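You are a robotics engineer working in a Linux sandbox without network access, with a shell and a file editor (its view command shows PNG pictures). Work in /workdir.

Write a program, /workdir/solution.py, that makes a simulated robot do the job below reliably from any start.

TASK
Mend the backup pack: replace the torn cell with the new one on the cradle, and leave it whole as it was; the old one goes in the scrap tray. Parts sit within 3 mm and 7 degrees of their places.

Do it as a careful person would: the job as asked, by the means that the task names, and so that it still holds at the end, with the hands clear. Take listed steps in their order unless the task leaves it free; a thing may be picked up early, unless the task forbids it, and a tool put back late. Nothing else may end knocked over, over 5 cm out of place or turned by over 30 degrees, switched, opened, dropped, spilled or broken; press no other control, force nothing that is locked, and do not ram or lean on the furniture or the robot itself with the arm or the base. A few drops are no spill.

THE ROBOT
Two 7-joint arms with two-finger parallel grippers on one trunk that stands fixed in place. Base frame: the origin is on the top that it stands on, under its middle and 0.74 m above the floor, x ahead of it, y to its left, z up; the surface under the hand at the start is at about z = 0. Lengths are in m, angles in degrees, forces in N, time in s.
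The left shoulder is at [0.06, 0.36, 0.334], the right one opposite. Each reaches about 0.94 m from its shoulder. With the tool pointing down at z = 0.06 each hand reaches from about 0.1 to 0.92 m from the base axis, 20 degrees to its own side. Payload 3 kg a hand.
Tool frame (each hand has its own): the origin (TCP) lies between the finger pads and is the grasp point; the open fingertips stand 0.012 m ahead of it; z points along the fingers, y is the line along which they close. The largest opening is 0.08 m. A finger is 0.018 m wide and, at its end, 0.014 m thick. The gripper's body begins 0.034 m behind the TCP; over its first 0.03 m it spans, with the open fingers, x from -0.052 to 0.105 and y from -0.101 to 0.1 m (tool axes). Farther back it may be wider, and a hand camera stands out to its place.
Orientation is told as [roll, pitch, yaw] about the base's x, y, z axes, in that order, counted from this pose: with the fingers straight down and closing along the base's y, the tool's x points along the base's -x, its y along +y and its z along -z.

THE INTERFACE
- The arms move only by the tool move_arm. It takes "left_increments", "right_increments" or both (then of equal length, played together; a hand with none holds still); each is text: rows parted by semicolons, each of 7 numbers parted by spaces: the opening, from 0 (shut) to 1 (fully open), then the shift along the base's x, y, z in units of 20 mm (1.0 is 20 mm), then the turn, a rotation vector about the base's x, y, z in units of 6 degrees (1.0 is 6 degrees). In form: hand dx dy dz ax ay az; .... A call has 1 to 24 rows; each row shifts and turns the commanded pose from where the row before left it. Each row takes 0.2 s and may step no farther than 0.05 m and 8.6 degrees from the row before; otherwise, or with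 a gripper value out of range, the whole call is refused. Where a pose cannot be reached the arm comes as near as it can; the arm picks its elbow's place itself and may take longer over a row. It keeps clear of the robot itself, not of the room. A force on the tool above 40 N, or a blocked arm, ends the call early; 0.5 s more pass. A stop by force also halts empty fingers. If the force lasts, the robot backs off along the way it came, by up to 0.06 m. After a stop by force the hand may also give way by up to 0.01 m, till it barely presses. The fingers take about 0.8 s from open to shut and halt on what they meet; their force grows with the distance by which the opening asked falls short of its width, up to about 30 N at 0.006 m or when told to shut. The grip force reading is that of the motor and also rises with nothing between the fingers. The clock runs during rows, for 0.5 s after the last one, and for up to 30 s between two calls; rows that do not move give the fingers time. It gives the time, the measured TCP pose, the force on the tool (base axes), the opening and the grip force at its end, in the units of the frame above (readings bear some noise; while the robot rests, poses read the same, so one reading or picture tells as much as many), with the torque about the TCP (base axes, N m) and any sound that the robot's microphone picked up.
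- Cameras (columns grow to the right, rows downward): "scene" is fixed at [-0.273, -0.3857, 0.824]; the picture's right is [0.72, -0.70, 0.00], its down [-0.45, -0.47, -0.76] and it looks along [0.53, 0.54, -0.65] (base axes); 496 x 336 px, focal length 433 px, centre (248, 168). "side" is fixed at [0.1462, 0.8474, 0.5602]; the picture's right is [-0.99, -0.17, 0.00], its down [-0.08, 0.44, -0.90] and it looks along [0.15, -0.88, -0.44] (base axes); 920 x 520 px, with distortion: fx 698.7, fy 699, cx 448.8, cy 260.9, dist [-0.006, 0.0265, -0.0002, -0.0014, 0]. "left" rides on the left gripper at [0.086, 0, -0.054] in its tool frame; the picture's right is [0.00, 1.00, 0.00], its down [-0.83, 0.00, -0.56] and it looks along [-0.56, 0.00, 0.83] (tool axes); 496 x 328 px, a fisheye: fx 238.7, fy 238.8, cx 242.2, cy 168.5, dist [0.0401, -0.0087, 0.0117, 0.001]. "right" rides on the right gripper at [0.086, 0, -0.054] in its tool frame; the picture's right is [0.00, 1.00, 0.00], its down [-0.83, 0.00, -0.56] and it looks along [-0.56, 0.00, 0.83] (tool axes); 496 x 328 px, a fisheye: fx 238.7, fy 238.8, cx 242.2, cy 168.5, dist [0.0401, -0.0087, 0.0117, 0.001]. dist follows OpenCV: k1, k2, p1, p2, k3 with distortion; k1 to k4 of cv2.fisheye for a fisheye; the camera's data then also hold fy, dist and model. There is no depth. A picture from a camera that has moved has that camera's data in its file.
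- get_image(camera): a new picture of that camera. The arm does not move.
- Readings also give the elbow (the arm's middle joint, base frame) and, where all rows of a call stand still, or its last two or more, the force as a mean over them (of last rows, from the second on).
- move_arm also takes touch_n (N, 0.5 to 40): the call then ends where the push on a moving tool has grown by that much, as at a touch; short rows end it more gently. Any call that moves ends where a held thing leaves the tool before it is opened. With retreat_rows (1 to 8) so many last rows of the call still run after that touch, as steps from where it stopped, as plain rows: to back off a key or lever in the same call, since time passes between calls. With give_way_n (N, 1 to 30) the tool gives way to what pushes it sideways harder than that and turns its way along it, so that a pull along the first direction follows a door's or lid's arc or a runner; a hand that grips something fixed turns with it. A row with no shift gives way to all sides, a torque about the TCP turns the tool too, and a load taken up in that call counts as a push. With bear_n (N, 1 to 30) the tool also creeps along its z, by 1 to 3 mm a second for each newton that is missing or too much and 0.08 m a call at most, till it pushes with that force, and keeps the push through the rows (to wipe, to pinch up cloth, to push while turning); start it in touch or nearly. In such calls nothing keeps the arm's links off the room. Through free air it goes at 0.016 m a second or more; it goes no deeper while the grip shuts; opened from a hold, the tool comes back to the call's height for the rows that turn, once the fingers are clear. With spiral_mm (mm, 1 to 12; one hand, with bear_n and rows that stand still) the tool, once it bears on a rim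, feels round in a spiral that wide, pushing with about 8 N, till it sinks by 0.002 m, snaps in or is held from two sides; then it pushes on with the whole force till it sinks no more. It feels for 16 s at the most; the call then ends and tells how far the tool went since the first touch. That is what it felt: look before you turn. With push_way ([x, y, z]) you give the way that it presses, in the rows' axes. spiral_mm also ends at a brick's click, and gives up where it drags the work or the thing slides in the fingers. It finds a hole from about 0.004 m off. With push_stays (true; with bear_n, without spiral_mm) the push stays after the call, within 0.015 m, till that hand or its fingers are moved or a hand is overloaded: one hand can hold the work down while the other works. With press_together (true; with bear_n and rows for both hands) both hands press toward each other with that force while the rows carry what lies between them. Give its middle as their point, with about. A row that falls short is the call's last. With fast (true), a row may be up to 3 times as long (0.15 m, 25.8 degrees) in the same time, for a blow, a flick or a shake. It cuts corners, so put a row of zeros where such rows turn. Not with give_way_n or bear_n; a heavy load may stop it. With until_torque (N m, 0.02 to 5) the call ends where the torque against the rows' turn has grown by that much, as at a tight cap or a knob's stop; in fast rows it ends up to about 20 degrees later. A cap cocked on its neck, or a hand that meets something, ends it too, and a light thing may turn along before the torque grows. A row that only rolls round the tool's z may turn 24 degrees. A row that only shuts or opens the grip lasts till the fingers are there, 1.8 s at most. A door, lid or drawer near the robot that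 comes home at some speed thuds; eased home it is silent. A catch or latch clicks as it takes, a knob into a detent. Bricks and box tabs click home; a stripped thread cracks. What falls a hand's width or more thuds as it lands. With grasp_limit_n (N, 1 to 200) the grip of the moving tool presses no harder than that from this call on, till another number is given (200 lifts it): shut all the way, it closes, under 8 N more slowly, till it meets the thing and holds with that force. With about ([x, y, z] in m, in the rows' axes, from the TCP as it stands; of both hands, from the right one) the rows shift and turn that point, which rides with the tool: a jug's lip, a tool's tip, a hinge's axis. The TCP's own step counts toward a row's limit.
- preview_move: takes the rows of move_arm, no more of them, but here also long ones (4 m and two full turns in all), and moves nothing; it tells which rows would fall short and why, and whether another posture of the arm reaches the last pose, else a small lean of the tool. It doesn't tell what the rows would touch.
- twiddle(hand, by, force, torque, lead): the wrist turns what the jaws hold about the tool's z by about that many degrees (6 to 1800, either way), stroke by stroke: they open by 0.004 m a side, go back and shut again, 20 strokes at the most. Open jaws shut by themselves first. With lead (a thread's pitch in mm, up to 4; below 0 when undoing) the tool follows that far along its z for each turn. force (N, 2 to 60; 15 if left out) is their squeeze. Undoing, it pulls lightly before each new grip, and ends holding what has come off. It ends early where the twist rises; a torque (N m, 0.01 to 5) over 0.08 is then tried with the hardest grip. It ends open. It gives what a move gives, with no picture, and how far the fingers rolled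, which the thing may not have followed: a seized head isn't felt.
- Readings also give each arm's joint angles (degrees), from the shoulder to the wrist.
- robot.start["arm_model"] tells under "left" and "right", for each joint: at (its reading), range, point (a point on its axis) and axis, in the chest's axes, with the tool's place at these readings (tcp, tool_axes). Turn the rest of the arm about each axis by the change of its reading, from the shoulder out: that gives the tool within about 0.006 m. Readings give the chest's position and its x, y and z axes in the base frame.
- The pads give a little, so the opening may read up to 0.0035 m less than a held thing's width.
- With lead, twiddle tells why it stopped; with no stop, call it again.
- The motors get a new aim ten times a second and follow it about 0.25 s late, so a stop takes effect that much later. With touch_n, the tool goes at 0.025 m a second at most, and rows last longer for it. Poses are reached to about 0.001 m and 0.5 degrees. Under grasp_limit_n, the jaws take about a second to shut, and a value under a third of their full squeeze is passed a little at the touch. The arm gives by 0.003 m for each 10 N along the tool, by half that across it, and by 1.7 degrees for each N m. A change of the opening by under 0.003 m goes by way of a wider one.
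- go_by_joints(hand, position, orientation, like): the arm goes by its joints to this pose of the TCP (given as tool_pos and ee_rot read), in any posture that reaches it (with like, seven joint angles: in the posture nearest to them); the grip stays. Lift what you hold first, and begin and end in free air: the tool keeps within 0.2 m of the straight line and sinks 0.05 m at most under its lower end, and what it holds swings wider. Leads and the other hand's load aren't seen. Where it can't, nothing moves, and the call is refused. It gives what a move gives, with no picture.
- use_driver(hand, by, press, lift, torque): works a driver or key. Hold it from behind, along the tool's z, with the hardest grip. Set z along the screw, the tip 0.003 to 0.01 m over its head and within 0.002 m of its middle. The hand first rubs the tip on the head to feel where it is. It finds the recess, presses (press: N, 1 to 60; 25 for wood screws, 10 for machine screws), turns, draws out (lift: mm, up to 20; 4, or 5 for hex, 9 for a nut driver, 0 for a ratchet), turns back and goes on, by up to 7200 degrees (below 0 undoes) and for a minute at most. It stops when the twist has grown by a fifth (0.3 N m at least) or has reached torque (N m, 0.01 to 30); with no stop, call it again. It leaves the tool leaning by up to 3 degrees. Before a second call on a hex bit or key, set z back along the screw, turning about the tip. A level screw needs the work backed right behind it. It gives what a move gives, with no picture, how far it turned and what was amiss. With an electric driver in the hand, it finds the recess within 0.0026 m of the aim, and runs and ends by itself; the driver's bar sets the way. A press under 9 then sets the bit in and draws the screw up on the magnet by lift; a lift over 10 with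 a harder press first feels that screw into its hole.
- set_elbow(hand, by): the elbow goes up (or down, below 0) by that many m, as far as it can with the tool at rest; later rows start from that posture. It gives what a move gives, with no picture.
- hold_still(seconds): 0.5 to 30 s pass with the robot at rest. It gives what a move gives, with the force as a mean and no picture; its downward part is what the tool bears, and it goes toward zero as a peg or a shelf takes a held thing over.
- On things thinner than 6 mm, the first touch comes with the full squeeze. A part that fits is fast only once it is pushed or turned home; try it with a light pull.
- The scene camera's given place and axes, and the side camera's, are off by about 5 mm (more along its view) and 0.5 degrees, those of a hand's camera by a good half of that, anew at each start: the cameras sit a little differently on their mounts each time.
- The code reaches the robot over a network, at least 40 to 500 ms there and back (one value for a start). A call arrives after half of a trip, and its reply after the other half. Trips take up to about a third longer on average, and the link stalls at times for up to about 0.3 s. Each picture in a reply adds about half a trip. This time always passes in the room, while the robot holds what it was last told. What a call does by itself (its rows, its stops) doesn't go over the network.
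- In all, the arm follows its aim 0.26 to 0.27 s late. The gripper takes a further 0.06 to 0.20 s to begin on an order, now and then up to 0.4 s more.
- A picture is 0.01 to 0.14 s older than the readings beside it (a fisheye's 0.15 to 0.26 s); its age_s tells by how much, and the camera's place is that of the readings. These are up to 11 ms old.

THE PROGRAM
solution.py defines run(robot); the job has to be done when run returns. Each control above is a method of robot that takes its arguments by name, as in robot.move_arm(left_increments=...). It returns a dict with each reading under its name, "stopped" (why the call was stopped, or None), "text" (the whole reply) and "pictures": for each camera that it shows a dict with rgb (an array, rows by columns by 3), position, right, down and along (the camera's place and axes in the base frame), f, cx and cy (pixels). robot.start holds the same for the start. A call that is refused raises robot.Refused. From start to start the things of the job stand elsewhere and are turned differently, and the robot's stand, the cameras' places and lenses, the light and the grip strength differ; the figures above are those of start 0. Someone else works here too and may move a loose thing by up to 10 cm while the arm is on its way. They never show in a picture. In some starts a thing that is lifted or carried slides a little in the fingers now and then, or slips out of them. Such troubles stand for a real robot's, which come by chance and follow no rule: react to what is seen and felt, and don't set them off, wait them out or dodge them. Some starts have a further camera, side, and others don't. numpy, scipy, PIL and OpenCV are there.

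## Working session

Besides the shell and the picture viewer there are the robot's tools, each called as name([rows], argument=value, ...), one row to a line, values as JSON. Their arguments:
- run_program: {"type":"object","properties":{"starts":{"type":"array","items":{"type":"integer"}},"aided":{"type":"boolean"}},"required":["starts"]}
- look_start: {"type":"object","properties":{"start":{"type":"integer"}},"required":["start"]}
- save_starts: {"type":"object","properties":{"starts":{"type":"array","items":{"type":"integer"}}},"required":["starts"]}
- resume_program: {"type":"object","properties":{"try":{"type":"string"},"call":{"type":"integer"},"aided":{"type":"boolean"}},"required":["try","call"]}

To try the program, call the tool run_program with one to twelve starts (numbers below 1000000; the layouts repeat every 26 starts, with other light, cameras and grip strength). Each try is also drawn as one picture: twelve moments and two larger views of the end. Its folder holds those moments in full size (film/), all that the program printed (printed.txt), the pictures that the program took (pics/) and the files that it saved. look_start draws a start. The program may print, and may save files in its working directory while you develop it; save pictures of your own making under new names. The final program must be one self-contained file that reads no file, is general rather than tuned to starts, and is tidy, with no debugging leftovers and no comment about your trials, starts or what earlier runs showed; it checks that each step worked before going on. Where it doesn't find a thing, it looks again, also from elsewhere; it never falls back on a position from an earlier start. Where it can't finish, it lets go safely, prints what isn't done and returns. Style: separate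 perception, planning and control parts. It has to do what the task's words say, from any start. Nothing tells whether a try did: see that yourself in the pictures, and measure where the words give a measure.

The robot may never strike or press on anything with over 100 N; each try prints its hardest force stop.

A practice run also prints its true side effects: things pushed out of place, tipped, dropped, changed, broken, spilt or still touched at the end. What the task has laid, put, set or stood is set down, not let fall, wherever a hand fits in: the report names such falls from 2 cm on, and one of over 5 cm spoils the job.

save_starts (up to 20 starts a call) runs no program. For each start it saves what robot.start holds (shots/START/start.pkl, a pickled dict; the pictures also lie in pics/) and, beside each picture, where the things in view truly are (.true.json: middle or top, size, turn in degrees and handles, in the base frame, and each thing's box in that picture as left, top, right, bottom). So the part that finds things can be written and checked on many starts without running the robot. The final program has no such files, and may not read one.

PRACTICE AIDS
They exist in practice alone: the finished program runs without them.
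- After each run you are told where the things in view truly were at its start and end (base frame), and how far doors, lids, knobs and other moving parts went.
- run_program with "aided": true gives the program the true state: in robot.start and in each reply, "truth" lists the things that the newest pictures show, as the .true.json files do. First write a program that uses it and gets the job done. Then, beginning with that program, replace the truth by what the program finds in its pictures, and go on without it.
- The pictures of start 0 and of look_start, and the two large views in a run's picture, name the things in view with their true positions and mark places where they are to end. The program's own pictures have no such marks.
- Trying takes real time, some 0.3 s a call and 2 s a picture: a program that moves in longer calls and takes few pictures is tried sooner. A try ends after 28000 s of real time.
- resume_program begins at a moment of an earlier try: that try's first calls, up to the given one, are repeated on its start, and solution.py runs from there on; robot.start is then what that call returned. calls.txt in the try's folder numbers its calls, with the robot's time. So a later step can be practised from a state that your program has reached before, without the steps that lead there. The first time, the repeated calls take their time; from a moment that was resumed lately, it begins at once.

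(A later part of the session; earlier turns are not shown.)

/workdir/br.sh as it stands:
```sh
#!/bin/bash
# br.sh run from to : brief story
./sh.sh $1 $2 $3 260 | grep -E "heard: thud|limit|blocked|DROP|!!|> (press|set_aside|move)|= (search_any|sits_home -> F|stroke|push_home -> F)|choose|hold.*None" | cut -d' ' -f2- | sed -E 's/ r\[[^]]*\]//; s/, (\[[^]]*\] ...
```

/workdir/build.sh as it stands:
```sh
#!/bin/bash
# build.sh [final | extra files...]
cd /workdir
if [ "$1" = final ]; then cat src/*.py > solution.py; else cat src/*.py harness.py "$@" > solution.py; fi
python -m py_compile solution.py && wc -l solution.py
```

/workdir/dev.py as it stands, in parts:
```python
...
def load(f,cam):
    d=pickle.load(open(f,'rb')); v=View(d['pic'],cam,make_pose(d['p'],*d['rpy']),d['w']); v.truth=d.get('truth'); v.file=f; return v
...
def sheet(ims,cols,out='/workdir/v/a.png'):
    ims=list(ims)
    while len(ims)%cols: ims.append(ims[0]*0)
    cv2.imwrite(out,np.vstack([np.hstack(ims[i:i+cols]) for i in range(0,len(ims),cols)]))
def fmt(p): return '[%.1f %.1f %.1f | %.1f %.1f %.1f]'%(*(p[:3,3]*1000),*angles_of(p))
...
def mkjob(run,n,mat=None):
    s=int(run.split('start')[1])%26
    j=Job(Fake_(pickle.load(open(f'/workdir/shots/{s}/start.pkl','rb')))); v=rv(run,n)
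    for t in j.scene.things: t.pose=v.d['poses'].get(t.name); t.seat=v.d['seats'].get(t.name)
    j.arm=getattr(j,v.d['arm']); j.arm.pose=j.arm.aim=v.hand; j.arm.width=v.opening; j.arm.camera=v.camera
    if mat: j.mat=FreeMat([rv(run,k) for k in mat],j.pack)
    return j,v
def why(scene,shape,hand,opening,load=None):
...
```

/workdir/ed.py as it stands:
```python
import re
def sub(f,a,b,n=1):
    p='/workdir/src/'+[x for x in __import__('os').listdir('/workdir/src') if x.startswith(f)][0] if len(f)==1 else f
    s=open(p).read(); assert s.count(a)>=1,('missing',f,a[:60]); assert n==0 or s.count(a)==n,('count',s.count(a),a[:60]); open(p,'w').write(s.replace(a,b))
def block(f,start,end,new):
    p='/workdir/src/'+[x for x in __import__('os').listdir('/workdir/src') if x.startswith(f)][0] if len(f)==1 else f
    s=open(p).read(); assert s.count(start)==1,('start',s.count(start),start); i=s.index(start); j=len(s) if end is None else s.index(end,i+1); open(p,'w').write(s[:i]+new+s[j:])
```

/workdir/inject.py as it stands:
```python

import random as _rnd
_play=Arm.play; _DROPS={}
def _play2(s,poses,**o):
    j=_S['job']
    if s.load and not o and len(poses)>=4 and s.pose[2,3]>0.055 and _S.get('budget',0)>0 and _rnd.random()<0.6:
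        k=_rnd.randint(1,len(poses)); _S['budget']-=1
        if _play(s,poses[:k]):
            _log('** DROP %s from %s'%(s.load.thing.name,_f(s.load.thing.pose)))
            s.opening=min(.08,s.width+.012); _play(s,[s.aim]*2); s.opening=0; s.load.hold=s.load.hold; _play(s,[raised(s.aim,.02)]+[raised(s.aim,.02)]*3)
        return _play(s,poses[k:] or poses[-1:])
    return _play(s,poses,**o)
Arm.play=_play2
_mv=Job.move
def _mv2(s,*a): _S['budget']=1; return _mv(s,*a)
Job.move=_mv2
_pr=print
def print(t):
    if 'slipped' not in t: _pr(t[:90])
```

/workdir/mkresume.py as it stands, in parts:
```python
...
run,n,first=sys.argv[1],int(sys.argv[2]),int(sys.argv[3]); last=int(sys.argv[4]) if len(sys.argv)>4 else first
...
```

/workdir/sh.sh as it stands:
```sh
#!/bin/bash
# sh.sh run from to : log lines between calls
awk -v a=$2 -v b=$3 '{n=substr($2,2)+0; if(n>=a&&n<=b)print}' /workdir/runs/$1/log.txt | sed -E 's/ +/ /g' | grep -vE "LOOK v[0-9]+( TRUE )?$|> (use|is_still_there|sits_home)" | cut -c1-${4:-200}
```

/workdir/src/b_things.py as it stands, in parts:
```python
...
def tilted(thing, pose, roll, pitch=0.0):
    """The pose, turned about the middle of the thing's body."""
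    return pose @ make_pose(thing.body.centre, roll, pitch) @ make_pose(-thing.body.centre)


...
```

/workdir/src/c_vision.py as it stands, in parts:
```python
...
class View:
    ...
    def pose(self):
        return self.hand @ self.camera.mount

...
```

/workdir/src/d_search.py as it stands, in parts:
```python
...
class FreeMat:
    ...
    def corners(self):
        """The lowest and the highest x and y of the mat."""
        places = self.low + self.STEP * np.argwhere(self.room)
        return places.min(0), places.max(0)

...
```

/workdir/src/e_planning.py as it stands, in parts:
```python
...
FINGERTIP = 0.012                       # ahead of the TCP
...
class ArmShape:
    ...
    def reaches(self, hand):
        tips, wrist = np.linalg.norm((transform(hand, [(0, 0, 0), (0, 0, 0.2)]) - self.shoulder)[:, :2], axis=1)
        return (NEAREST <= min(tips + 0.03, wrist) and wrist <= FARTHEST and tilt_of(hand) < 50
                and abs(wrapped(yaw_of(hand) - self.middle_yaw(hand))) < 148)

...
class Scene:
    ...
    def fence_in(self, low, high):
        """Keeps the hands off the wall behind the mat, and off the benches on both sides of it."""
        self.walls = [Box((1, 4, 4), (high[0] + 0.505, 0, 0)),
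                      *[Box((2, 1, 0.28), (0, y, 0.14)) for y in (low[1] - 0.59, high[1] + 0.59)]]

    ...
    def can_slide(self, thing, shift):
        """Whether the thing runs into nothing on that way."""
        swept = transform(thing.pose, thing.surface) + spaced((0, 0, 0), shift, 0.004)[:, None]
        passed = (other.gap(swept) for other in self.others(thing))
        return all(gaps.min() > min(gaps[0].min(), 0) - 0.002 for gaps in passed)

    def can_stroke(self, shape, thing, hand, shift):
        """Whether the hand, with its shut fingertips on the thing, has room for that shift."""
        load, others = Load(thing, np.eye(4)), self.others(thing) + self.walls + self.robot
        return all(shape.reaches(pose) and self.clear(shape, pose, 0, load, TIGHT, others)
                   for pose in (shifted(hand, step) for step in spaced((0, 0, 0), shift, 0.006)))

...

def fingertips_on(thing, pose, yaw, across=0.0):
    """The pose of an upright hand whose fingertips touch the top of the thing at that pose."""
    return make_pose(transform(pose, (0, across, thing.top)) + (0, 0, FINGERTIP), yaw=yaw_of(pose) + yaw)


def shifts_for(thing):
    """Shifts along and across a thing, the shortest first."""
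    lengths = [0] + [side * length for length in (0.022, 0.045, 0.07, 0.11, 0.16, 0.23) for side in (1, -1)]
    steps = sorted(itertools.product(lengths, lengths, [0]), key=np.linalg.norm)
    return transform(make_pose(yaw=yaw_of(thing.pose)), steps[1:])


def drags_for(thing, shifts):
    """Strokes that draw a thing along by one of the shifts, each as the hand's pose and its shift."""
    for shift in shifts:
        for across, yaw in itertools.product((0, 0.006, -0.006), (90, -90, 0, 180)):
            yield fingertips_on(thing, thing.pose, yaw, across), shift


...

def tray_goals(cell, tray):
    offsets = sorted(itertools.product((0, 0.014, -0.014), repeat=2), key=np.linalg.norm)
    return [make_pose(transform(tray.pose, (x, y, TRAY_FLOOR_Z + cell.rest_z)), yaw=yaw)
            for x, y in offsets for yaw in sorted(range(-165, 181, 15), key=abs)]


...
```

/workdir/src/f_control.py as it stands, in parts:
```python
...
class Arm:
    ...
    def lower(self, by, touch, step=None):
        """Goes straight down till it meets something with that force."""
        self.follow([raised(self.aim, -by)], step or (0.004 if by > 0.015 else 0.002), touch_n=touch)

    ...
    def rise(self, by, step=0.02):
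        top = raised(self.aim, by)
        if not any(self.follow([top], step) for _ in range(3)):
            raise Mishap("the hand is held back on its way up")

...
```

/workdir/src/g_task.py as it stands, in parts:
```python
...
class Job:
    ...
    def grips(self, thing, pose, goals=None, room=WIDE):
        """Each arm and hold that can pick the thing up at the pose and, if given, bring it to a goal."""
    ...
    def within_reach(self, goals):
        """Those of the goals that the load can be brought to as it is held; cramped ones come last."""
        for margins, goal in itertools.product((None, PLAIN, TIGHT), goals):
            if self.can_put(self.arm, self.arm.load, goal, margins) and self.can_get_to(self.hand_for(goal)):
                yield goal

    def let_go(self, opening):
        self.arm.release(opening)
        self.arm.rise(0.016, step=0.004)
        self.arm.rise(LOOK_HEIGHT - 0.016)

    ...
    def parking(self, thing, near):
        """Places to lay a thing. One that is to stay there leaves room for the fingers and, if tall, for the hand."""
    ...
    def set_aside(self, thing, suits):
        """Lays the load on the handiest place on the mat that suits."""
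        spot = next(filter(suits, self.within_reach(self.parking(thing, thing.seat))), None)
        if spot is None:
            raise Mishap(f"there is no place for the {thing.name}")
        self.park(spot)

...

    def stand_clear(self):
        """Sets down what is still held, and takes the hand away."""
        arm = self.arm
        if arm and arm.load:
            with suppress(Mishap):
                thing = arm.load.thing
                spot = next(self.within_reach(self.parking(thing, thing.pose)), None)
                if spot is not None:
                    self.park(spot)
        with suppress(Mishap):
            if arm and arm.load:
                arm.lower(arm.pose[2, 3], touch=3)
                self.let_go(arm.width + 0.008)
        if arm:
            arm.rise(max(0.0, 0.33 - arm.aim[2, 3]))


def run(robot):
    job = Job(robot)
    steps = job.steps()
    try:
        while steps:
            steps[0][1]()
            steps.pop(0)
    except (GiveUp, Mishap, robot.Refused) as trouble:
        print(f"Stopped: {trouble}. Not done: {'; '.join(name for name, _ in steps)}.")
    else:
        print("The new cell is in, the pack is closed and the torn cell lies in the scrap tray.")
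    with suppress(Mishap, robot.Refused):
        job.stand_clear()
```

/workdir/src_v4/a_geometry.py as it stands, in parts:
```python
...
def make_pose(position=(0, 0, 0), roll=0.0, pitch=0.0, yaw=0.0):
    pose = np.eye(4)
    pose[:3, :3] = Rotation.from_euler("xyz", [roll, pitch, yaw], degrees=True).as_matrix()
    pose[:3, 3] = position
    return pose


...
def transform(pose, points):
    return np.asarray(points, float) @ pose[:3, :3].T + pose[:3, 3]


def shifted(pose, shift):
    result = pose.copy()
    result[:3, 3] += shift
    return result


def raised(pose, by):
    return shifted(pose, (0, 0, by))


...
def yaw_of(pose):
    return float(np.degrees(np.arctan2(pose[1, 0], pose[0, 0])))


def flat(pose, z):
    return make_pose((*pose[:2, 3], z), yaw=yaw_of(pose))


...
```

resume_program(try="025_start181", call=156, aided=true)

```text
start 181: the program ran to its end; ended at 348 s after 75 calls; force stops 0; side effects: none; picture: runs/029_start181/film.png
truly, at the start (base frame, m): cell middle [0.266, 0.364, 0.017], turned -59.0 degrees; pack lid middle [0.298, 0.12, 0.049], turned -90.0 degrees; scrap top [0.253, -0.1, 0.004], turned -90.0 degrees; pack leaflet middle [0.51, 0.245, 0.133], turned -86.0 degrees; cradle middle [0.265, 0.365, 0.008], turned -59.0 degrees; suction cup middle [0.238, 0.683, 0.018], turned -90.0 degrees
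truly, at the end (base frame, m): cell middle [0.298, 0.168, 0.017], turned -90.0 degrees; cell middle [0.298, 0.136, 0.017], turned -90.0 degrees; cell middle [0.266, 0.364, 0.017], turned -59.0 degrees; cell middle [0.298, 0.072, 0.017], turned -90.0 degrees; cell clip middle [0.43, -0.08, 0.006], turned -90.0 degrees; cell clip middle [0.32, 0.12, 0.032], turned -90.0 degrees; protection board middle [0.371, -0.079, 0.009], turned -90.0 degrees; pack lid middle [0.145, 0.14, 0.035], turned -90.0 degrees; torn cell middle [0.298, 0.104, 0.017], turned -90.0 degrees; scrap top [0.253, -0.1, 0.004], turned -90.0 degrees; scrap tray middle [0.253, -0.1, 0.013], turned -90.0 degrees; thumb nut middle [0.433, -0.34, 0.007], turned -90.0 degrees; pack leaflet middle [0.51, 0.245, 0.133], turned -86.0 degrees; module cell middle [0.253, -0.338, 0.037], turned 51.0 degrees; lower holder middle [0.358, -0.375, 0.043], turned -90.0 degrees; module cell middle [0.213, -0.338, 0.037], turned -90.0 degrees
done take off the board
done take off the near clip
```

```bash
cd /workdir && ./sh.sh 029_start181 0 55 130 | grep -vE "= search\(| w(79|80)\.. "; ./build.sh inject.py; ls runs | grep -E "^02[678]" | wc -l; cat t11.py | head -5
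```

```text
 0.0 #0 > find_again(board)
 235.1 #6 LOOK v1 TRUE protection board [0.369, 0.076, 0.019] y-90.0 t26
 239.6 #10 fit (v0,v1,v2) board n=32 [371.8 75.0 24.7|24.7 -0.3 90.0] share 0.87 like 1.00
 239.6 #10 fit (v0,v1,v2) board n=120 [371.8 75.0 24.7|24.7 -0.3 90.0] share 0.87 like 1.00
 239.6 #10 = search_anyhow((v0,v1,v2), board, [372.1 75.0 24.6|25.5 -0.2 89.9], ()) -> [371.8 75.0 24.7|24.7 -0.3 90.0] cpu 15.1
 239.6 #10 > move(board, ., .)
 239.6 #10 > pick_up(board, .)
 239.6 #11 = choose_grip() -> (hold[0.0 0.0 -2.0|0.0 0.0 0.0],0.038)
 259.1 #15 fit (v3) board n=2 None share 0.02 like 0.00
 259.1 #15 > find_again(board)
 268.8 #26 LOOK v6 TRUE protection board [0.369, 0.076, 0.019] y-90.0 t26
 268.8 #26 fit (v4,v5,v6) board n=30 [371.5 75.3 25.3|25.8 0.1 89.8] share 0.85 like 1.00
 268.8 #26 fit (v4,v5,v6) board n=110 [371.5 75.3 25.3|25.9 0.1 89.8] share 0.85 like 1.00
 268.8 #26 = search_anyhow((v4,v5,v6), board, [298.1 120.3 56.0|0.0 0.0 90.0], ()) -> [371.5 75.3 25.3|25.9 0.1 89.8] cpu 13.8
 268.8 #26 = is_still_there -> False
 268.8 #27 = choose_grip() -> (hold[-0.0 -0.0 -3.3|12.0 0.0 90.0],0.046)
 285.7 #31 LOOK v7 TRUE protection board [0.369, 0.076, 0.019] y-90.0 t26
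 285.7 #31 fit (v7) board n=2 [371.5 75.3 25.3|25.9 0.1 89.8] share 0.91 like 1.00
 285.7 #31 = is_still_there -> True
 287.4 #32 . r n3 p[373.4, 75.8, 78.4] r[-0.2, 13.8, -0.1] F[0.2, -0.1, -0.5] w46.0 s-16 
 288.6 #33 . r n3 p[373.3, 75.3, 51.1] r[-0.2, 13.8, -0.1] F[-0.1, -0.4, -0.2] w46.0 s-17 
 289.4 #34 . r n1 p[372.0, 75.1, 49.9] r[-0.2, 13.8, -0.1] F[0.4, -0.6, 0.0] w46.0 s-18 
 291.4 #35 . r n7 T p[372.3, 75.4, 28.8] r[-0.2, 13.8, -0.1] F[0.1, 1.1, 0.5] w46.0 s-19 
 293.0 #36 . r n3 p[372.4, 75.3, 28.5] r[-0.2, 13.8, -0.5] F[-0.6, 0.9, -0.2] w31.5 s-19 
 294.6 #37 . r n5 p[372.0, 75.1, 43.8] r[-0.2, 13.8, -0.5] F[-0.6, 0.6, -1.6] w31.5 s-18 
 295.9 #38 . r n4 p[372.2, 74.6, 73.9] r[-0.2, 13.8, -0.5] F[-0.6, 0.1, -1.1] w31.5 s-17 
 295.9 #39 LOOK v8 TRUE protection board [0.369, 0.075, 0.064] y-90.0 t26
 295.9 #39 fit (v8) board n=50 [371.1 74.4 70.3|25.8 0.0 90.0] share 0.81 like 0.55
 295.9 #39 = measure_hold(v8, board, [-0.1 0.0 -3.3|12.1 0.0 90.0]) -> [-0.2 -0.2 -3.7|12.0 -0.1 90.5] cpu 2.0
 295.9 #40 > park([370.0 -80.0 15.0|0.0 0.0 90.0])
 300.9 #42 . r n9 p[371.2, -80.3, 73.7] r[-0.1, -12.2, -0.2] F[0.4, -1.0, -0.7] w31.5 s6 
 301.9 #43 . r n2 p[371.8, -80.3, 68.8] r[-0.1, -12.2, -0.2] F[-0.1, 0.1, -0.9] w31.5 s5 
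 301.9 #43 > set_down([370.0 -80.0 15.0|0.0 0.0 90.0])
 301.9 #44 LOOK v9 TRUE protection board [0.373, -0.08, 0.059] y-90.0 t0
 301.9 #44 fit (v9) board n=50 [372.5 -80.6 65.1|-0.3 0.1 90.4] share 0.80 like 0.51
 301.9 #44 = measure_hold(v9, board, [-0.2 -0.2 -3.7|12.0 -0.1 90.5]) -> [-0.1 -0.3 -3.8|11.9 -0.1 90.6] cpu 2.2
 305.3 #45 . r n3 p[369.1, -79.1, 53.3] r[0.1, -11.7, -0.8] F[-0.1, 0.4, 0.1] w31.5 s4 
 307.5 #46 . r n8 T p[369.3, -79.5, 26.0] r[0.1, -11.7, -0.8] F[1.0, -1.2, -0.9] w31.5 s5 
 310.1 #47 . r n18 T p[369.2, -79.0, 18.7] r[0.1, -11.8, -0.8] F[0.6, -0.2, 0.0] w31.5 s5 ** stopped in row 10 (right hand): TOUCH
 311.5 #48 . r n3 p[369.2, -78.9, 18.7] r[0.1, -11.8, -0.8] F[0.4, 0.2, -1.1] w45.0 s5 
 313.1 #49 . r n5 p[368.9, -79.6, 34.2] r[0.1, -11.8, -0.8] F[1.0, 1.0, 0.1] w45.0 s4 
 314.2 #50 . r n3 p[367.9, -79.8, 68.0] r[0.1, -11.8, -0.8] F[-0.4, -0.3, 1.5] w45.0 s4 
 314.2 #51 LOOK v10 TRUE protection board [0.371, -0.079, 0.009] y-90.0 t0
 314.2 #51 fit (v10) board n=2 [369.7 -79.0 15.0|0.0 0.0 89.7] share 0.82 like 1.00
 314.2 #51 = is_still_there -> True
 314.2 #51 = park -> True
 314.2 #51 > move(near clip, ., .)
 314.2 #51 > pick_up(near clip, .)
 314.2 #52 = choose_grip() -> (hold[0.0 0.0 0.0|0.0 0.0 0.0],0.026)
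 319.2 #55 LOOK v11 TRUE cell clip [0.276, 0.12, 0.032] y-90.0 t0
 319.2 #55 fit (v11) near clip n=1 [276.6 120.0 40.0|0.0 0.0 90.0] share 0.93 like 1.00
 319.2 #55 = is_still_there -> True
1839 solution.py
36
# offline whole plan on recorded overviews
from dev import *
import time
S=lambda p:None if p is None else '(%.0f %.0f %.0f)'%(p[0,3]*1000,p[1,3]*1000,yaw_of(p))
H=lambda g:None if g is None else g[0].name[0]+','.join('%d'%round(a) for a in angles_of(inverse(g[1].hold))).replace('0,0,180','').replace('0,0,-180','').replace('0,0,0','')
```

run_program(starts=[236,237,238,239,240,241,242,243], aided=true)

```text
start 236: the program ran to its end; ended at 1337 s after 1015 calls; force stops 0; side effects: none; picture: runs/030_start236/film.png
truly, at the start (base frame, m): cell middle [0.113, 0.163, 0.017], turned -117.0 degrees; pack lid middle [0.298, 0.02, 0.049], turned -90.0 degrees; scrap top [0.253, -0.2, 0.004], turned -90.0 degrees; pack leaflet middle [0.513, 0.118, 0.133], turned -98.0 degrees; thumb nut middle [0.433, -0.44, 0.007], turned -90.0 degrees; thumb nut middle [0.433, -0.505, 0.007], turned -90.0 degrees; lower holder middle [0.358, -0.475, 0.043], turned -90.0 degrees; scrap tray middle [0.253, -0.2, 0.013], turned -90.0 degrees; module cell middle [0.253, -0.438, 0.037], turned 51.0 degrees; module cell middle [0.253, -0.476, 0.037], turned -43.0 degrees
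truly, at the end (base frame, m): cell middle [0.298, 0.068, 0.017], turned -90.0 degrees; cell middle [0.299, 0.036, 0.017], turned -90.0 degrees; cell middle [0.298, 0.004, 0.017], turned -90.0 degrees; cell middle [0.299, -0.027, 0.017], turned -90.0 degrees; cell clip middle [0.276, 0.02, 0.032], turned -90.0 degrees; cell clip middle [0.32, 0.02, 0.032], turned -90.0 degrees; protection board middle [0.298, 0.02, 0.05], turned -90.0 degrees; pack lid middle [0.298, 0.02, 0.049], turned -90.0 degrees; torn cell middle [0.253, -0.201, 0.013], turned -90.0 degrees; scrap top [0.253, -0.2, 0.004], turned -90.0 degrees; pack leaflet middle [0.513, 0.118, 0.133], turned -98.0 degrees; scrap tray middle [0.253, -0.2, 0.013], turned -90.0 degrees; cradle middle [0.112, 0.163, 0.008], turned -117.0 degrees
The new cell is in, the pack is closed and the torn cell lies in the scrap tray.

start 237: the program ran to its end; ended at 394 s after 188 calls; force stops 0; side effects: none; picture: runs/030_start237/film.png
truly, at the start (base frame, m): cell middle [0.334, 0.198, 0.017], turned -71.0 degrees; pack lid middle [0.298, -0.03, 0.049], turned -90.0 degrees; scrap top [0.253, -0.25, 0.004], turned -90.0 degrees; pack leaflet middle [0.49, -0.119, 0.133], turned -90.0 degrees; thumb nut middle [0.433, -0.49, 0.007], turned -90.0 degrees; cradle middle [0.334, 0.198, 0.008], turned -71.0 degrees; scrap tray middle [0.253, -0.25, 0.013], turned -90.0 degrees
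truly, at the end (base frame, m): cell middle [0.298, 0.018, 0.017], turned -90.0 degrees; cell middle [0.298, -0.014, 0.017], turned -90.0 degrees; cell middle [0.334, 0.198, 0.017], turned -71.0 degrees; cell middle [0.298, -0.078, 0.017], turned -90.0 degrees; cell clip middle [0.276, -0.03, 0.032], turned -90.0 degrees; cell clip middle [0.32, -0.03, 0.032], turned -90.0 degrees; protection board middle [0.376, 0.016, 0.015], turned -90.0 degrees; pack lid middle [0.16, 0.119, 0.035], turned -90.0 degrees; torn cell middle [0.298, -0.046, 0.017], turned -90.0 degrees; scrap top [0.253, -0.25, 0.004], turned -90.0 degrees; pack leaflet middle [0.493, -0.119, 0.133], turned -90.0 degrees; cradle middle [0.334, 0.198, 0.008], turned -71.0 degrees; scrap tray middle [0.253, -0.25, 0.013], turned -90.0 degrees
Trying again: there is no place for the board.
Trying again: there is no place for the board.
Trying again: there is no place for the board.
Trying again: there is no place for the board.
Trying again: there is no place for the board.
Trying again: there is no place for the board.
Trying again: there is no place for the board.
Trying again: there is no place for the board.
Trying again: there is no place for the board.
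Trying again: there is no place for the board.
Trying again: there is no place for the board.
Stopped: there is no place for the board. Not done: take off the board; take off the near

start 238: the program ran to its end; ended at 1030 s after 834 calls; force stops 0; side effects: none; picture: runs/030_start238/film.png
truly, at the start (base frame, m): cell middle [0.166, 0.173, 0.017], turned -87.0 degrees; pack lid middle [0.298, -0.03, 0.049], turned -90.0 degrees; scrap top [0.253, -0.25, 0.004], turned -90.0 degrees; pack leaflet middle [0.542, -0.021, 0.133], turned -90.0 degrees; thumb nut middle [0.433, -0.49, 0.007], turned -90.0 degrees; scrap tray middle [0.253, -0.25, 0.013], turned -90.0 degrees
truly, at the end (base frame, m): cell middle [0.298, 0.018, 0.017], turned -90.0 degrees; cell middle [0.299, -0.014, 0.017], turned -90.0 degrees; cell middle [0.297, -0.046, 0.017], turned -90.0 degrees; cell middle [0.299, -0.079, 0.017], turned -90.0 degrees; cell clip middle [0.32, -0.03, 0.032], turned -90.0 degrees; protection board middle [0.298, -0.03, 0.05], turned -90.0 degrees; pack lid middle [0.298, -0.03, 0.049], turned -90.0 degrees; torn cell middle [0.251, -0.251, 0.013], turned -90.0 degrees; scrap top [0.253, -0.25, 0.004], turned -90.0 degrees; pack leaflet middle [0.542, -0.021, 0.133], turned -90.0 degrees; scrap tray middle [0.253, -0.25, 0.013], turned -90.0 degrees; cradle middle [0.166, 0.173, 0.008], turned -87.0 degrees
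The new cell is in, the pack is closed and the torn cell lies in the scrap tray.

start 239: the program ran to its end; ended at 1568 s after 1208 calls; force stops 0; side effects: none; picture: runs/030_start239/film.png
truly, at the start (base frame, m): cell middle [0.138, 0.226, 0.017], turned -58.0 degrees; pack lid middle [0.298, 0.02, 0.049], turned -90.0 degrees; scrap top [0.253, -0.2, 0.004], turned -90.0 degrees; pack leaflet middle [0.523, -0.044, 0.133], turned -106.0 degrees; thumb nut middle [0.433, -0.44, 0.007], turned -90.0 degrees
truly, at the end (base frame, m): cell middle [0.298, 0.068, 0.017], turned -90.0 degrees; cell middle [0.297, 0.035, 0.017], turned -90.0 degrees; cell middle [0.297, 0.004, 0.017], turned -90.0 degrees; cell middle [0.299, -0.028, 0.017], turned -90.0 degrees; cell clip middle [0.32, 0.02, 0.032], turned -90.0 degrees; protection board middle [0.298, 0.02, 0.05], turned -90.0 degrees; pack lid middle [0.298, 0.02, 0.049], turned -90.0 degrees; torn cell middle [0.254, -0.2, 0.013], turned -90.0 degrees; scrap top [0.253, -0.2, 0.004], turned -90.0 degrees; pack leaflet middle [0.523, -0.044, 0.133], turned -106.0 degrees; scrap tray middle [0.253, -0.2, 0.013], turned -90.0 degrees; cradle middle [0.138, 0.226, 0.008], turned -58.0 degrees
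Trying again: the torn cell is nowhere to be seen.
The new cell is in, the pack is closed and the torn cell lies in the scrap tray.

start 240: the program ran to its end; ended at 1345 s after 1016 calls; force stops 0; side effects: none; picture: runs/030_start240/film.png
truly, at the start (base frame, m): cell middle [0.105, 0.186, 0.017], turned -69.0 degrees; pack lid middle [0.298, 0.02, 0.049], turned -90.0 degrees; scrap top [0.253, -0.2, 0.004], turned -90.0 degrees; pack leaflet middle [0.509, -0.033, 0.133], turned -89.0 degrees; thumb nut middle [0.433, -0.44, 0.007], turned -90.0 degrees
truly, at the end (base frame, m): cell middle [0.298, 0.068, 0.017], turned -90.0 degrees; cell middle [0.299, 0.035, 0.017], turned -90.0 degrees; cell middle [0.297, 0.004, 0.017], turned 90.0 degrees; cell middle [0.298, -0.028, 0.017], turned -90.0 degrees; cell clip middle [0.276, 0.02, 0.032], turned -90.0 degrees; protection board middle [0.298, 0.02, 0.05], turned -90.0 degrees; pack lid middle [0.298, 0.02, 0.049], turned -90.0 degrees; torn cell middle [0.253, -0.202, 0.013], turned -90.0 degrees; scrap top [0.253, -0.2, 0.004], turned -90.0 degrees; pack leaflet middle [0.509, -0.033, 0.133], turned -89.0 degrees; scrap tray middle [0.253, -0.2, 0.013], turned -90.0 degrees; cradle middle [0.105, 0.187, 0.008], turned -70.0 degrees
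Trying again: the fingers met something on their way to the new cell.
Trying again: the fingers met something on their way to the new cell.
Trying again: the fingers met something on their way to the new cell.
Trying again: the fingers met something on their way to the new cell.
The new cell is in, the pack is closed and the torn cell lies in the scrap tray.

start 241: the program ran to its end; ended at 510 s after 365 calls; force stops 0; side effects: none; picture: runs/030_start241/film.png
truly, at the start (base frame, m): cell middle [0.17, 0.187, 0.017], turned -67.0 degrees; pack lid middle [0.348, 0.07, 0.049], turned -90.0 degrees; scrap top [0.303, -0.15, 0.004], turned -90.0 degrees; pack leaflet middle [0.568, 0.107, 0.133], turned -99.0 degrees; scrap tray middle [0.303, -0.15, 0.013], turned -90.0 degrees
truly, at the end (base frame, m): cell middle [0.348, 0.118, 0.017], turned -90.0 degrees; cell middle [0.348, 0.086, 0.017], turned -90.0 degrees; cell middle [0.17, 0.187, 0.017], turned -67.0 degrees; cell middle [0.348, 0.022, 0.017], turned -90.0 degrees; cell clip middle [0.178, 0.037, 0.006], turned -90.0 degrees; cell clip middle [0.454, 0.068, 0.006], turned -96.0 degrees; protection board middle [0.234, 0.04, 0.009], turned -90.0 degrees; pack lid middle [0.356, 0.3, 0.035], turned -90.0 degrees; torn cell middle [0.348, 0.054, 0.017], turned -90.0 degrees; scrap top [0.303, -0.15, 0.004], turned -90.0 degrees; pack leaflet middle [0.568, 0.107, 0.133], turned -99.0 degrees; scrap tray middle [0.303, -0.15, 0.013], turned -90.0 degrees; cradle middle [0.17, 0.188, 0.008], turned -67.0 degrees
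Trying again: no hand gets at the far clip.
Trying again: no hand gets at the far clip.
Trying again: no hand gets at the far clip.
Trying again: no hand gets at the far clip.
Trying again: no hand gets at the far clip.
Trying again: no hand gets at the far clip.
Trying again: no hand gets at the far clip.
Trying again: no hand gets at the far clip.
Trying again: no hand gets at the far clip.
Trying again: no hand gets at the far clip.
Trying again: no hand gets at the far clip.
Stopped: no hand gets at the far clip. Not done: take off the far clip; find the torn cell

start 242: the program ran to its end; ended at 1212 s after 774 calls; force stops 0; side effects: pk torn was dropped, not set down; torn cell was let fall 5 cm into its place; picture: runs/030_start242/film.png
truly, at the start (base frame, m): cell middle [0.197, 0.249, 0.017], turned -106.0 degrees; pack lid middle [0.348, 0.02, 0.049], turned -90.0 degrees; scrap top [0.303, -0.2, 0.004], turned -90.0 degrees; pack leaflet middle [0.521, -0.007, 0.133], turned -89.0 degrees
truly, at the end (base frame, m): cell middle [0.348, 0.068, 0.017], turned -90.0 degrees; cell middle [0.349, 0.036, 0.017], turned -90.0 degrees; cell middle [0.348, 0.004, 0.017], turned -90.0 degrees; cell middle [0.348, -0.028, 0.017], turned -90.0 degrees; cell clip middle [0.37, 0.02, 0.032], turned -90.0 degrees; protection board middle [0.348, 0.02, 0.05], turned -90.0 degrees; pack lid middle [0.348, 0.02, 0.049], turned -90.0 degrees; torn cell middle [0.301, -0.201, 0.013], turned -90.0 degrees; scrap top [0.303, -0.2, 0.004], turned -90.0 degrees; pack leaflet middle [0.521, -0.007, 0.133], turned -89.0 degrees; scrap tray middle [0.303, -0.2, 0.013], turned -90.0 degrees; cradle middle [0.197, 0.249, 0.008], turned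 -106.0 degrees
The new cell is in, the pack is closed and the torn cell lies in the scrap tray.

start 243: the program ran to its end; ended at 710 s after 516 calls; force stops 0; side effects: none; picture: runs/030_start243/film.png
truly, at the start (base frame, m): cell middle [0.164, 0.233, 0.017], turned -67.0 degrees; pack lid middle [0.298, 0.07, 0.049], turned -90.0 degrees; scrap top [0.253, -0.15, 0.004], turned -90.0 degrees; pack leaflet middle [0.538, -0.051, 0.133], turned -102.0 degrees; scrap tray middle [0.253, -0.15, 0.013], turned -90.0 degrees; thumb nut middle [0.433, -0.39, 0.007], turned -90.0 degrees; module cell middle [0.253, -0.388, 0.037], turned 51.0 degrees; lower holder middle [0.358, -0.425, 0.043], turned -90.0 degrees
truly, at the end (base frame, m): cell middle [0.298, 0.118, 0.017], turned -90.0 degrees; cell middle [0.298, 0.086, 0.017], turned -90.0 degrees; cell middle [0.164, 0.233, 0.017], turned -67.0 degrees; cell middle [0.298, 0.022, 0.017], turned -90.0 degrees; cell clip middle [0.276, 0.07, 0.032], turned -90.0 degrees; cell clip middle [0.32, 0.07, 0.032], turned -90.0 degrees; protection board middle [0.298, 0.07, 0.05], turned -90.0 degrees; pack lid middle [0.433, 0.206, 0.035], turned -93.0 degrees; torn cell middle [0.298, 0.054, 0.017], turned -90.0 degrees; scrap top [0.253, -0.15, 0.004], turned -90.0 degrees; pack leaflet middle [0.541, -0.052, 0.133], turned -103.0 degrees; cradle middle [0.163, 0.234, 0.008], turned -67.0 degrees
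Trying again: the fingers didn't close on the lid.
Trying again: the fingers didn't close on the lid.
Trying again: the fingers didn't close on the lid.
Trying again: the fingers didn't close on the lid.
Trying again: the lid is nowhere to be seen.
Trying again: the fingers didn't close on the lid.
Trying again: no hand gets at the lid.
Trying again: the fingers didn't close on the lid.
Trying again: the lid is nowhere to be seen.
Trying again: the fingers didn't close on the lid.
Trying again: the fingers didn't close on the lid.
Stopped: the fingers didn't close on the lid. Not done: take off the lid; take off the boa
```

```bash
cd /workdir && ./br.sh 030_start237 0 3000 | head -14; ./sh.sh 030_start237 150 190 170 | grep -vE "= search\(" | head -30; echo; ./br.sh 030_start243 0 3000 | head -9;  echo; ./br.sh 030_start241 0 3000 | grep -A7 "move(far"; python - <<'E'
from dev import *
ims=[cv2.resize(cv2.imread(sorted(glob.glob(f'runs/030_start{s}/film/*'))[k]),(496,328)) for s,k in ((237,-1),(243,-1),(241,-1),(243,3))]
sheet(ims,2)
E
```

```text
93.3 #67 S(v10,v11,v12), new cell -> [334.8 197.9 15.9|0 0 18.4]
93.3 #67 > move(lid, ., .)
93.3 #68 G(hold[0 0 0|0 0 0],0.028)
109.4 #77 ** DROP lid from [296.4 -30.1 93.5|-0.1 0.1 90]
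112 #79 !! pick_up: the lid slipped out of the fingers
122.2 #90 S(v14,v15,v16), lid -> [298.1 -29.6 80.4|-0.3 0.1 89.9]
122.2 #91 G(hold[0 0 0|0 0 0],0.028)
171.7 #127 S(v21,v22,v23), board -> [297.6 -29.8 55.5|-0.4 0 89.9]
171.7 #127 > move(board, ., .)
171.7 #128 G(hold[0 0 -2|0 0 0],0.038)
195.1 #143 ** DROP board from [311.6 11.7 101|-0.1 0.2 89.9]
197.8 #145 !! park: the board slipped out of the fingers
209.9 #157 S(v26,v27,v28), board -> [376 15.8 23.5|23.8 0.1 90]
209.9 #158 G(hold[-0 0 -5.8|36 0 90],0.046)
 204.3 #151 . r n14 p[303.8, 11.3, 139.2] r[-0.1, 28.0, -0.1] F[0.4, 0.4, 0.4] w80.0 s-22 
 205.3 #152 . r n2 p[303.9, 11.3, 139.3] r[-0.1, 28.0, -0.1] F[0.2, 0.1, -1.3] w80.0 s-22 
 205.3 #153 LOOK v27 TRUE cell [0.298, 0.018, 0.017] y-90.0 t90
 208.9 #155 . r n14 p[325.2, 20.9, 140.2] r[0.2, 28.2, 90.0] F[0.2, 0.4, 0.9] w80.0 s10 
 209.9 #156 . r n2 p[325.1, 20.7, 138.5] r[0.2, 28.1, 89.9] F[-0.2, -0.2, -0.4] w80.0 s10 
 209.9 #157 fit (v26,v27,v28) board n=30 [376.0 15.8 23.5|23.8 0.1 90.0] share 0.79 like 1.00
 209.9 #157 fit (v26,v27,v28) board n=110 [376.0 15.8 23.5|23.8 0.1 90.0] share 0.79 like 1.00
 209.9 #157 = search_anyhow((v26,v27,v28), board, [310.5 10.8 15.0|0.0 0.0 89.9], ()) -> [376.0 15.8 23.5|23.8 0.1 90.0] cpu 17.1
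 209.9 #157 > pick_up(board, .)
 209.9 #158 = choose_grip() -> (hold[-0.0 0.0 -5.8|36.0 0.0 90.0],0.046) cpu 4.2
 236.3 #160 . r n19 p[374.1, 17.0, 139.2] r[-0.2, -12.3, -0.1] F[-0.1, -0.3, -0.5] w80.0 s12 
 237.6 #161 . r n3 p[375.4, 16.5, 78.0] r[-0.2, -12.2, 0.0] F[0.2, 0.6, -0.2] w80.0 s9 
 237.6 #162 LOOK v29 TRUE protection board [0.374, 0.016, 0.018] y-90.0 t23
 237.6 #162 fit (v29) board n=2 [377.9 16.8 22.6|23.8 -0.3 90.9] share 0.51 like 1.00
 237.6 #162 = is_still_there -> True
 239.4 #163 . r n3 p[375.4, 16.5, 78.1] r[-0.2, -12.2, 0.0] F[0.2, 0.4, 0.0] w45.5 s9 
 240.6 #164 . r n3 p[376.2, 16.8, 51.6] r[0.4, -12.1, 0.8] F[0.0, 1.1, -0.7] w45.5 s8 
 242.6 #165 . r n7 T p[375.8, 16.9, 29.5] r[0.5, -12.1, 0.8] F[0.6, -0.2, 0.4] w45.5 s8 
 243.6 #166 . r n2 T p[375.4, 16.6, 27.8] r[0.4, -12.1, 0.8] F[0.5, -0.1, 0.3] w45.5 s9 
 245.0 #167 . r n3 p[375.4, 16.5, 27.6] r[0.4, -12.1, 0.8] F[0.2, 0.3, -0.2] w31.3 s9 
 246.6 #168 . r n5 p[375.3, 16.2, 43.1] r[0.4, -12.1, 0.8] F[-0.9, 0.3, -0.2] w31.3 s9 
 247.8 #169 . r n3 p[376.0, 15.8, 74.6] r[0.6, -12.2, 0.8] F[0.2, 0.1, -0.2] w31.3 s9 
 247.8 #170 LOOK v30 TRUE protection board [0.375, 0.016, 0.065] y-90.0 t23
 247.8 #170 fit (v30) board n=50 [375.1 15.8 71.7|21.5 -0.4 90.7] share 0.62 like 1.00
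 247.8 #170 = measure_hold(v30, board, [1.4 0.0 -5.4|35.9 -0.0 90.0]) -> [-1.5 -0.1 -2.7|33.7 0.2 89.8] cpu 2.4
 247.8 #170 > set_aside(board, .)
 247.8 #170 !! Mishap in set_aside: there is no place for the board
 262.9 #171 . r n6 p[375.7, 16.2, 130.5] r[0.6, -12.2, 0.8] F[-0.3, -0.1, 0.2] w31.3 s10 
 262.9 #171 > set_aside(board, .)
 262.9 #171 !! Mishap in set_aside: there is no place for the board

106.1 #69 S(v10,v11,v12), new cell -> [164.3 233.1 16.4|0 -1 22.3]
106.1 #69 > move(lid, ., .)
106.1 #70 G(hold[0 0 0|0 0 0],0.028)
133.4 #85 ** DROP lid from [337.5 152.4 144.1|-0.1 -0.1 89.6]
136.4 #87 !! park: the lid slipped out of the fingers
147.7 #98 S(v15,v16,v17), lid -> [432.3 205 86.1|0 -0.1 86.5]
147.7 #99 G(hold[0 0 0|0 0 0],0.028)
168.4 #110 !! pick_up: the fingers didn't close on the lid
186.2 #124 S(v19,v20,v21), lid -> None

279.9 #210 > move(far clip, ., .)
279.9 #211 G(hold[0 0 0|0 0 0],0.026)
295.4 #222 ** DROP far clip from [371.1 70.4 85.3|-0.1 0 89.8]
298.1 #224 !! pick_up: the far clip slipped out of the fingers
309.4 #236 S(v38,v39,v40), far clip -> [455 68.4 12.4|-0 0.7 83.7]
309.4 #236 GNone
309.4 #236 = stroke -> False
309.4 #236 GNone
```

View /workdir/v/a.png

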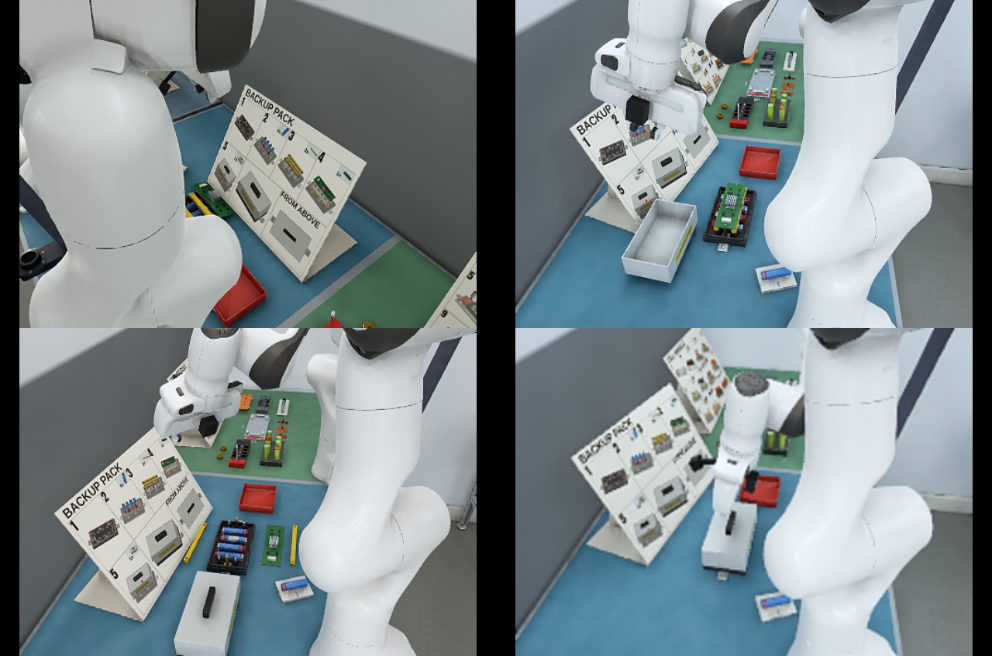

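```bash
cd /workdir && sed -n '/^def trydrag/,$p' dev.py | head -40; python - <<'E'
from dev import *
j,v=mkjob('030_start241',40,mat=[0,1,5,6]); j.scene.fence_in(*j.mat.corners())
t=j.clips[1]; t.pose=make_pose((.455,.0684,t.rest_z),yaw=83.7)
print(fmt(j.leaflet.pose))
n=0
for s in shifts_for(t):
    if j.scene.can_slide(t,s):
        g=any(j.grips(t,shifted(t.pose,.9*s)))
        if g:
            out=[]
            for hand,sh in drags_for(t,[s]):
                for a in (j.right,j.left):
                    if j.scene.can_stroke(a.shape,t,hand,sh): out.append(a.name)
            hand=fingertips_on(t,t.pose,-90)
            print(np.round(s*1000),g,out,[ (a.shape.reaches(hand), why(j.scene,a.shape,hand,0), why(j.scene,a.shape,shifted(hand,s),0)) for a in (j.right,)]); n+=1
        else: print(np.round(s[:2]*1000),end=' ')
        if n>5: break
E
```

```text
def trydrag(j,t):
    import time; t0=time.time(); sh=(s for s in shifts_for(t) if j.scene.can_slide(t,s) and any(j.grips(t,shifted(t.pose,.9*s))))
    print(next(((a.name,fmt(h),s.round(3)) for h,s in drags_for(t,sh) for a in j.arms() if j.scene.can_stroke(a.shape,t,h,s)),None),round(time.time()-t0,1))
def trygrips(j,t): print([ (g[0].name+fmt(inverse(g[1].hold)) if g else None) for g in [next(j.grips(t,t.pose,None,r),None) for r in (WIDE,NARROW,WEDGING)]])
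[474.6 120.2 5.0 | 0.2 -60.0 -9.2]
[-22.   2.] [ 2. 22.] [ -2. -22.] [-19.  24.] [-24. -19.] [ 5. 45.] [ -5. -45.] [-17.  47.] [-27. -42.] [-40.  50.] [ 8. 70.] [ -8. -70.] [-14.  72.] [-30. -67.] [-37.  75.] [ 12. 109.] [ -12. -109.] [-10. 112.] [ -34. -107.] [-33. 114.] [ 18. 159.] [ -18. -159.] [ -4. 161.] [ -39. -157.] [-27. 164.] [ 25. 229.] [ -25. -229.    0.] True [] [(np.True_, ['leaflet-hand[500] -11', 'leaflet-tips[12] 3', 'far clip-tips[6] -0'], [])]
[  3. 231.] [ -47. -226.    0.] True [] [(np.True_, ['leaflet-hand[500] -11', 'leaflet-tips[12] 3', 'far clip-tips[6] -0'], [])]
[-19. 234.] [ -70. -224.    0.] True [] [(np.True_, ['leaflet-hand[500] -11', 'leaflet-tips[12] 3', 'far clip-tips[6] -0'], [])]
```

```bash
cd /workdir && python - <<'E'
from ed import *
block('e','def fingertips_on(','def shifts_for(','''def fingertips_on(thing, pose, yaw, across=0.0, lean=0.0):
    """The pose of a hand whose fingertips touch the top of the thing at that pose."""
    tips = make_pose(transform(pose, (0, across, thing.top)), pitch=lean, yaw=yaw_of(pose) + yaw)
    return tips @ make_pose((0, 0, FINGERTIP))


''')
sub('e',"""        for across, yaw in itertools.product((0, 0.006, -0.006), (90, -90, 0, 180)):
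            yield fingertips_on(thing, thing.pose, yaw, across), shift""","""        for lean, across, yaw in itertools.product((0, -12), (0, 0.006, -0.006), (90, -90, 0, 180)):
            yield fingertips_on(thing, thing.pose, yaw, across, lean), shift""")
sub('e','''def tray_goals(''','''def edge_first(thing, spots):
    """Each spot, and the same with one edge of the thing still up, for a hand that can't lay it flat."""
    return [raised(tilted(thing, spot, roll), thing.body.half[1] * np.radians(abs(roll)))
            for spot in spots for roll in (0, 15, -15)]


def tray_goals(''')
sub('g','''        """Lays the load on the handiest place on the mat that suits."""
        spot = next(filter(suits, self.within_reach(self.parking(thing, thing.seat))), None)
''','''        """Lays the load on the handiest place on the mat that suits, or else on any."""
        spots = self.parking(thing, thing.seat)
        suitable, any_other = filter(suits, self.within_reach(spots)), self.within_reach(edge_first(thing, spots))
        spot = next(itertools.chain(suitable, any_other), None)
''')
block('g','''    def stand_clear(self):''','''def run(robot):''','''    def stand_clear(self):
        """Sets down what is still held, and takes the hand away."""
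        arm = self.arm
        if arm is None:
            return
        with suppress(Mishap):
            if arm.load:
                self.set_aside(arm.load.thing, lambda spot: True)
        with suppress(Mishap):
            if arm.load:
                arm.lower(arm.pose[2, 3], touch=3)
                self.let_go(arm.width + 0.008)
        arm.rise(max(0.0, 0.33 - arm.aim[2, 3]))


''')
E
python mkresume.py 030_start241 40 4 4; ./build.sh resume.py
```

```text
call 236 right ['take off the far clip']
1841 solution.py
```

resume_program(try="030_start241", call=236, aided=true)

```text
start 241: the program ran to its end; ended at 510 s after 130 calls; force stops 0; side effects: none; picture: runs/031_start241/film.png
truly, at the start (base frame, m): cell middle [0.17, 0.187, 0.017], turned -67.0 degrees; pack lid middle [0.348, 0.07, 0.049], turned -90.0 degrees; scrap top [0.303, -0.15, 0.004], turned -90.0 degrees; pack leaflet middle [0.568, 0.107, 0.133], turned -99.0 degrees; scrap tray middle [0.303, -0.15, 0.013], turned -90.0 degrees
truly, at the end (base frame, m): cell middle [0.348, 0.118, 0.017], turned -90.0 degrees; cell middle [0.348, 0.086, 0.017], turned -90.0 degrees; cell middle [0.17, 0.187, 0.017], turned -67.0 degrees; cell middle [0.348, 0.022, 0.017], turned -90.0 degrees; cell clip middle [0.178, 0.037, 0.006], turned -90.0 degrees; cell clip middle [0.454, 0.068, 0.006], turned -96.0 degrees; protection board middle [0.234, 0.04, 0.009], turned -90.0 degrees; pack lid middle [0.356, 0.3, 0.035], turned -90.0 degrees; torn cell middle [0.348, 0.054, 0.017], turned -90.0 degrees; scrap top [0.303, -0.15, 0.004], turned -90.0 degrees; pack leaflet middle [0.568, 0.107, 0.133], turned -99.0 degrees; scrap tray middle [0.303,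 -0.15, 0.013], turned -90.0 degrees; cradle middle [0.17, 0.188, 0.008], turned -67.0 degrees
Trying again: no hand gets at the far clip.
Trying again: no hand gets at the far clip.
Trying again: no hand gets at the far clip.
Trying again: no hand gets at the far clip.
Trying again: no hand gets at the far clip.
Trying again: no hand gets at the far clip.
Trying again: no hand gets at the far clip.
Trying again: no hand gets at the far clip.
Trying again: no hand gets at the far clip.
Trying again: no hand gets at the far clip.
Trying again: no hand gets at the far clip.
Trying again: no hand gets at the far clip.
gave up take off the far clip no hand gets at the far clip
```

```bash
cd /workdir && ./sh.sh 031_start241 0 22 150 | grep -vE " \. r|= search\(" | head -12; python - <<'E'
from dev import *
j,v=mkjob('030_start241',40,mat=[0,1,5,6]); j.scene.fence_in(*j.mat.corners())
t=j.clips[1]; t.pose=make_pose((.455,.0684,t.rest_z),yaw=83.7)
for lean in (-6,-12,-18,-24):
  for ac in (0,.006):
    hand=fingertips_on(t,t.pose,-90,ac,lean)
    print(lean,ac,fmt(hand),[(j.right.shape.reaches(shifted(hand,np.array([-.025,-.229,0])*k)),why(j.scene,j.right.shape,shifted(hand,np.array([-.025,-.229,0])*k),0)) for k in (0,.5,1)])
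E
```

```text
 0.0 #0 > move(far clip, ., .)
 0.0 #0 > pick_up(far clip, .)
 0.0 #0 = choose_grip() -> None
 0.0 #0 > stroke(far clip, <generator object drags_for at 0x7f363a3b8700>)
 0.0 #0 = stroke -> False
 0.0 #0 = draw_out(far clip) -> False cpu 1.5
 0.0 #0 = choose_grip() -> None
 0.0 #0 !! Mishap in pick_up: no hand gets at the far clip
 314.7 #1 > find_again(far clip)
 322.3 #11 fit (v0,v1,v2) far clip n=16 [455.8 69.1 10.5|-0.0 0.9 83.6] share 0.75 like 1.00
 322.3 #11 = search_anyhow((v0,v1,v2), far clip, [370.4 70.4 13.3|0.0 0.0 89.8], (near clip)) -> [455.8 69.1 10.5|-0.0 0.9 83.6]
 322.3 #11 > pick_up(far clip, .)
-6 0 [453.8 68.5 23.1 | 0.0 -6.0 -6.3] [(np.True_, ['leaflet-hand[500] -4', 'leaflet-tips[12] 4', 'far clip-tips[6] 0']), (np.True_, ['leaflet-hand[500] -9', 'leaflet-tips[12] -1']), (np.True_, [])]
-6 0.006 [447.8 69.2 23.1 | 0.0 -6.0 -6.3] [(np.True_, ['leaflet-hand[500] 1', 'far clip-tips[6] 0']), (np.True_, ['leaflet-hand[500] -4', 'leaflet-tips[12] 4']), (np.True_, [])]
-12 0 [452.5 68.7 22.9 | -0.0 -12.0 -6.3] [(np.True_, ['leaflet-hand[500] 3', 'far clip-tips[6] -0']), (np.True_, ['leaflet-hand[500] -2', 'leaflet-tips[12] -1']), (np.True_, [])]
-12 0.006 [446.6 69.3 22.9 | -0.0 -12.0 -6.3] [(np.True_, ['far clip-tips[6] 0']), (np.True_, ['leaflet-hand[500] 3']), (np.True_, [])]
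-18 0 [451.3 68.8 22.6 | 0.0 -18.0 -6.3] [(np.True_, ['far clip-tips[6] 0']), (np.True_, ['leaflet-tips[12] -0']), (np.True_, [])]
-18 0.006 [445.4 69.5 22.6 | 0.0 -18.0 -6.3] [(np.True_, ['far clip-tips[6] 0']), (np.True_, []), (np.True_, [])]
-24 0 [450.1 68.9 22.2 | 0.0 -24.0 -6.3] [(np.True_, ['far clip-tips[6] 0', 'cell 2-hand[520] -1', 'cell 3-hand[526] -6']), (np.True_, ['leaflet-tips[12] 1', 'pack-hand[529] 1']), (np.True_, [])]
-24 0.006 [444.2 69.6 22.2 | 0.0 -24.0 -6.3] [(np.True_, ['far clip-tips[6] 0', 'cell 2-hand[520] -1', 'cell 3-hand[526] -5']), (np.True_, ['pack-hand[529] 2']), (np.True_, [])]
```

```bash
cd /workdir && sed -i 's/itertools.product((0, -12), (0, 0.006/itertools.product((0, -17), (0, 0.006/' src/e_planning.py && ./build.sh resume.py
```

```text
1841 solution.py
```

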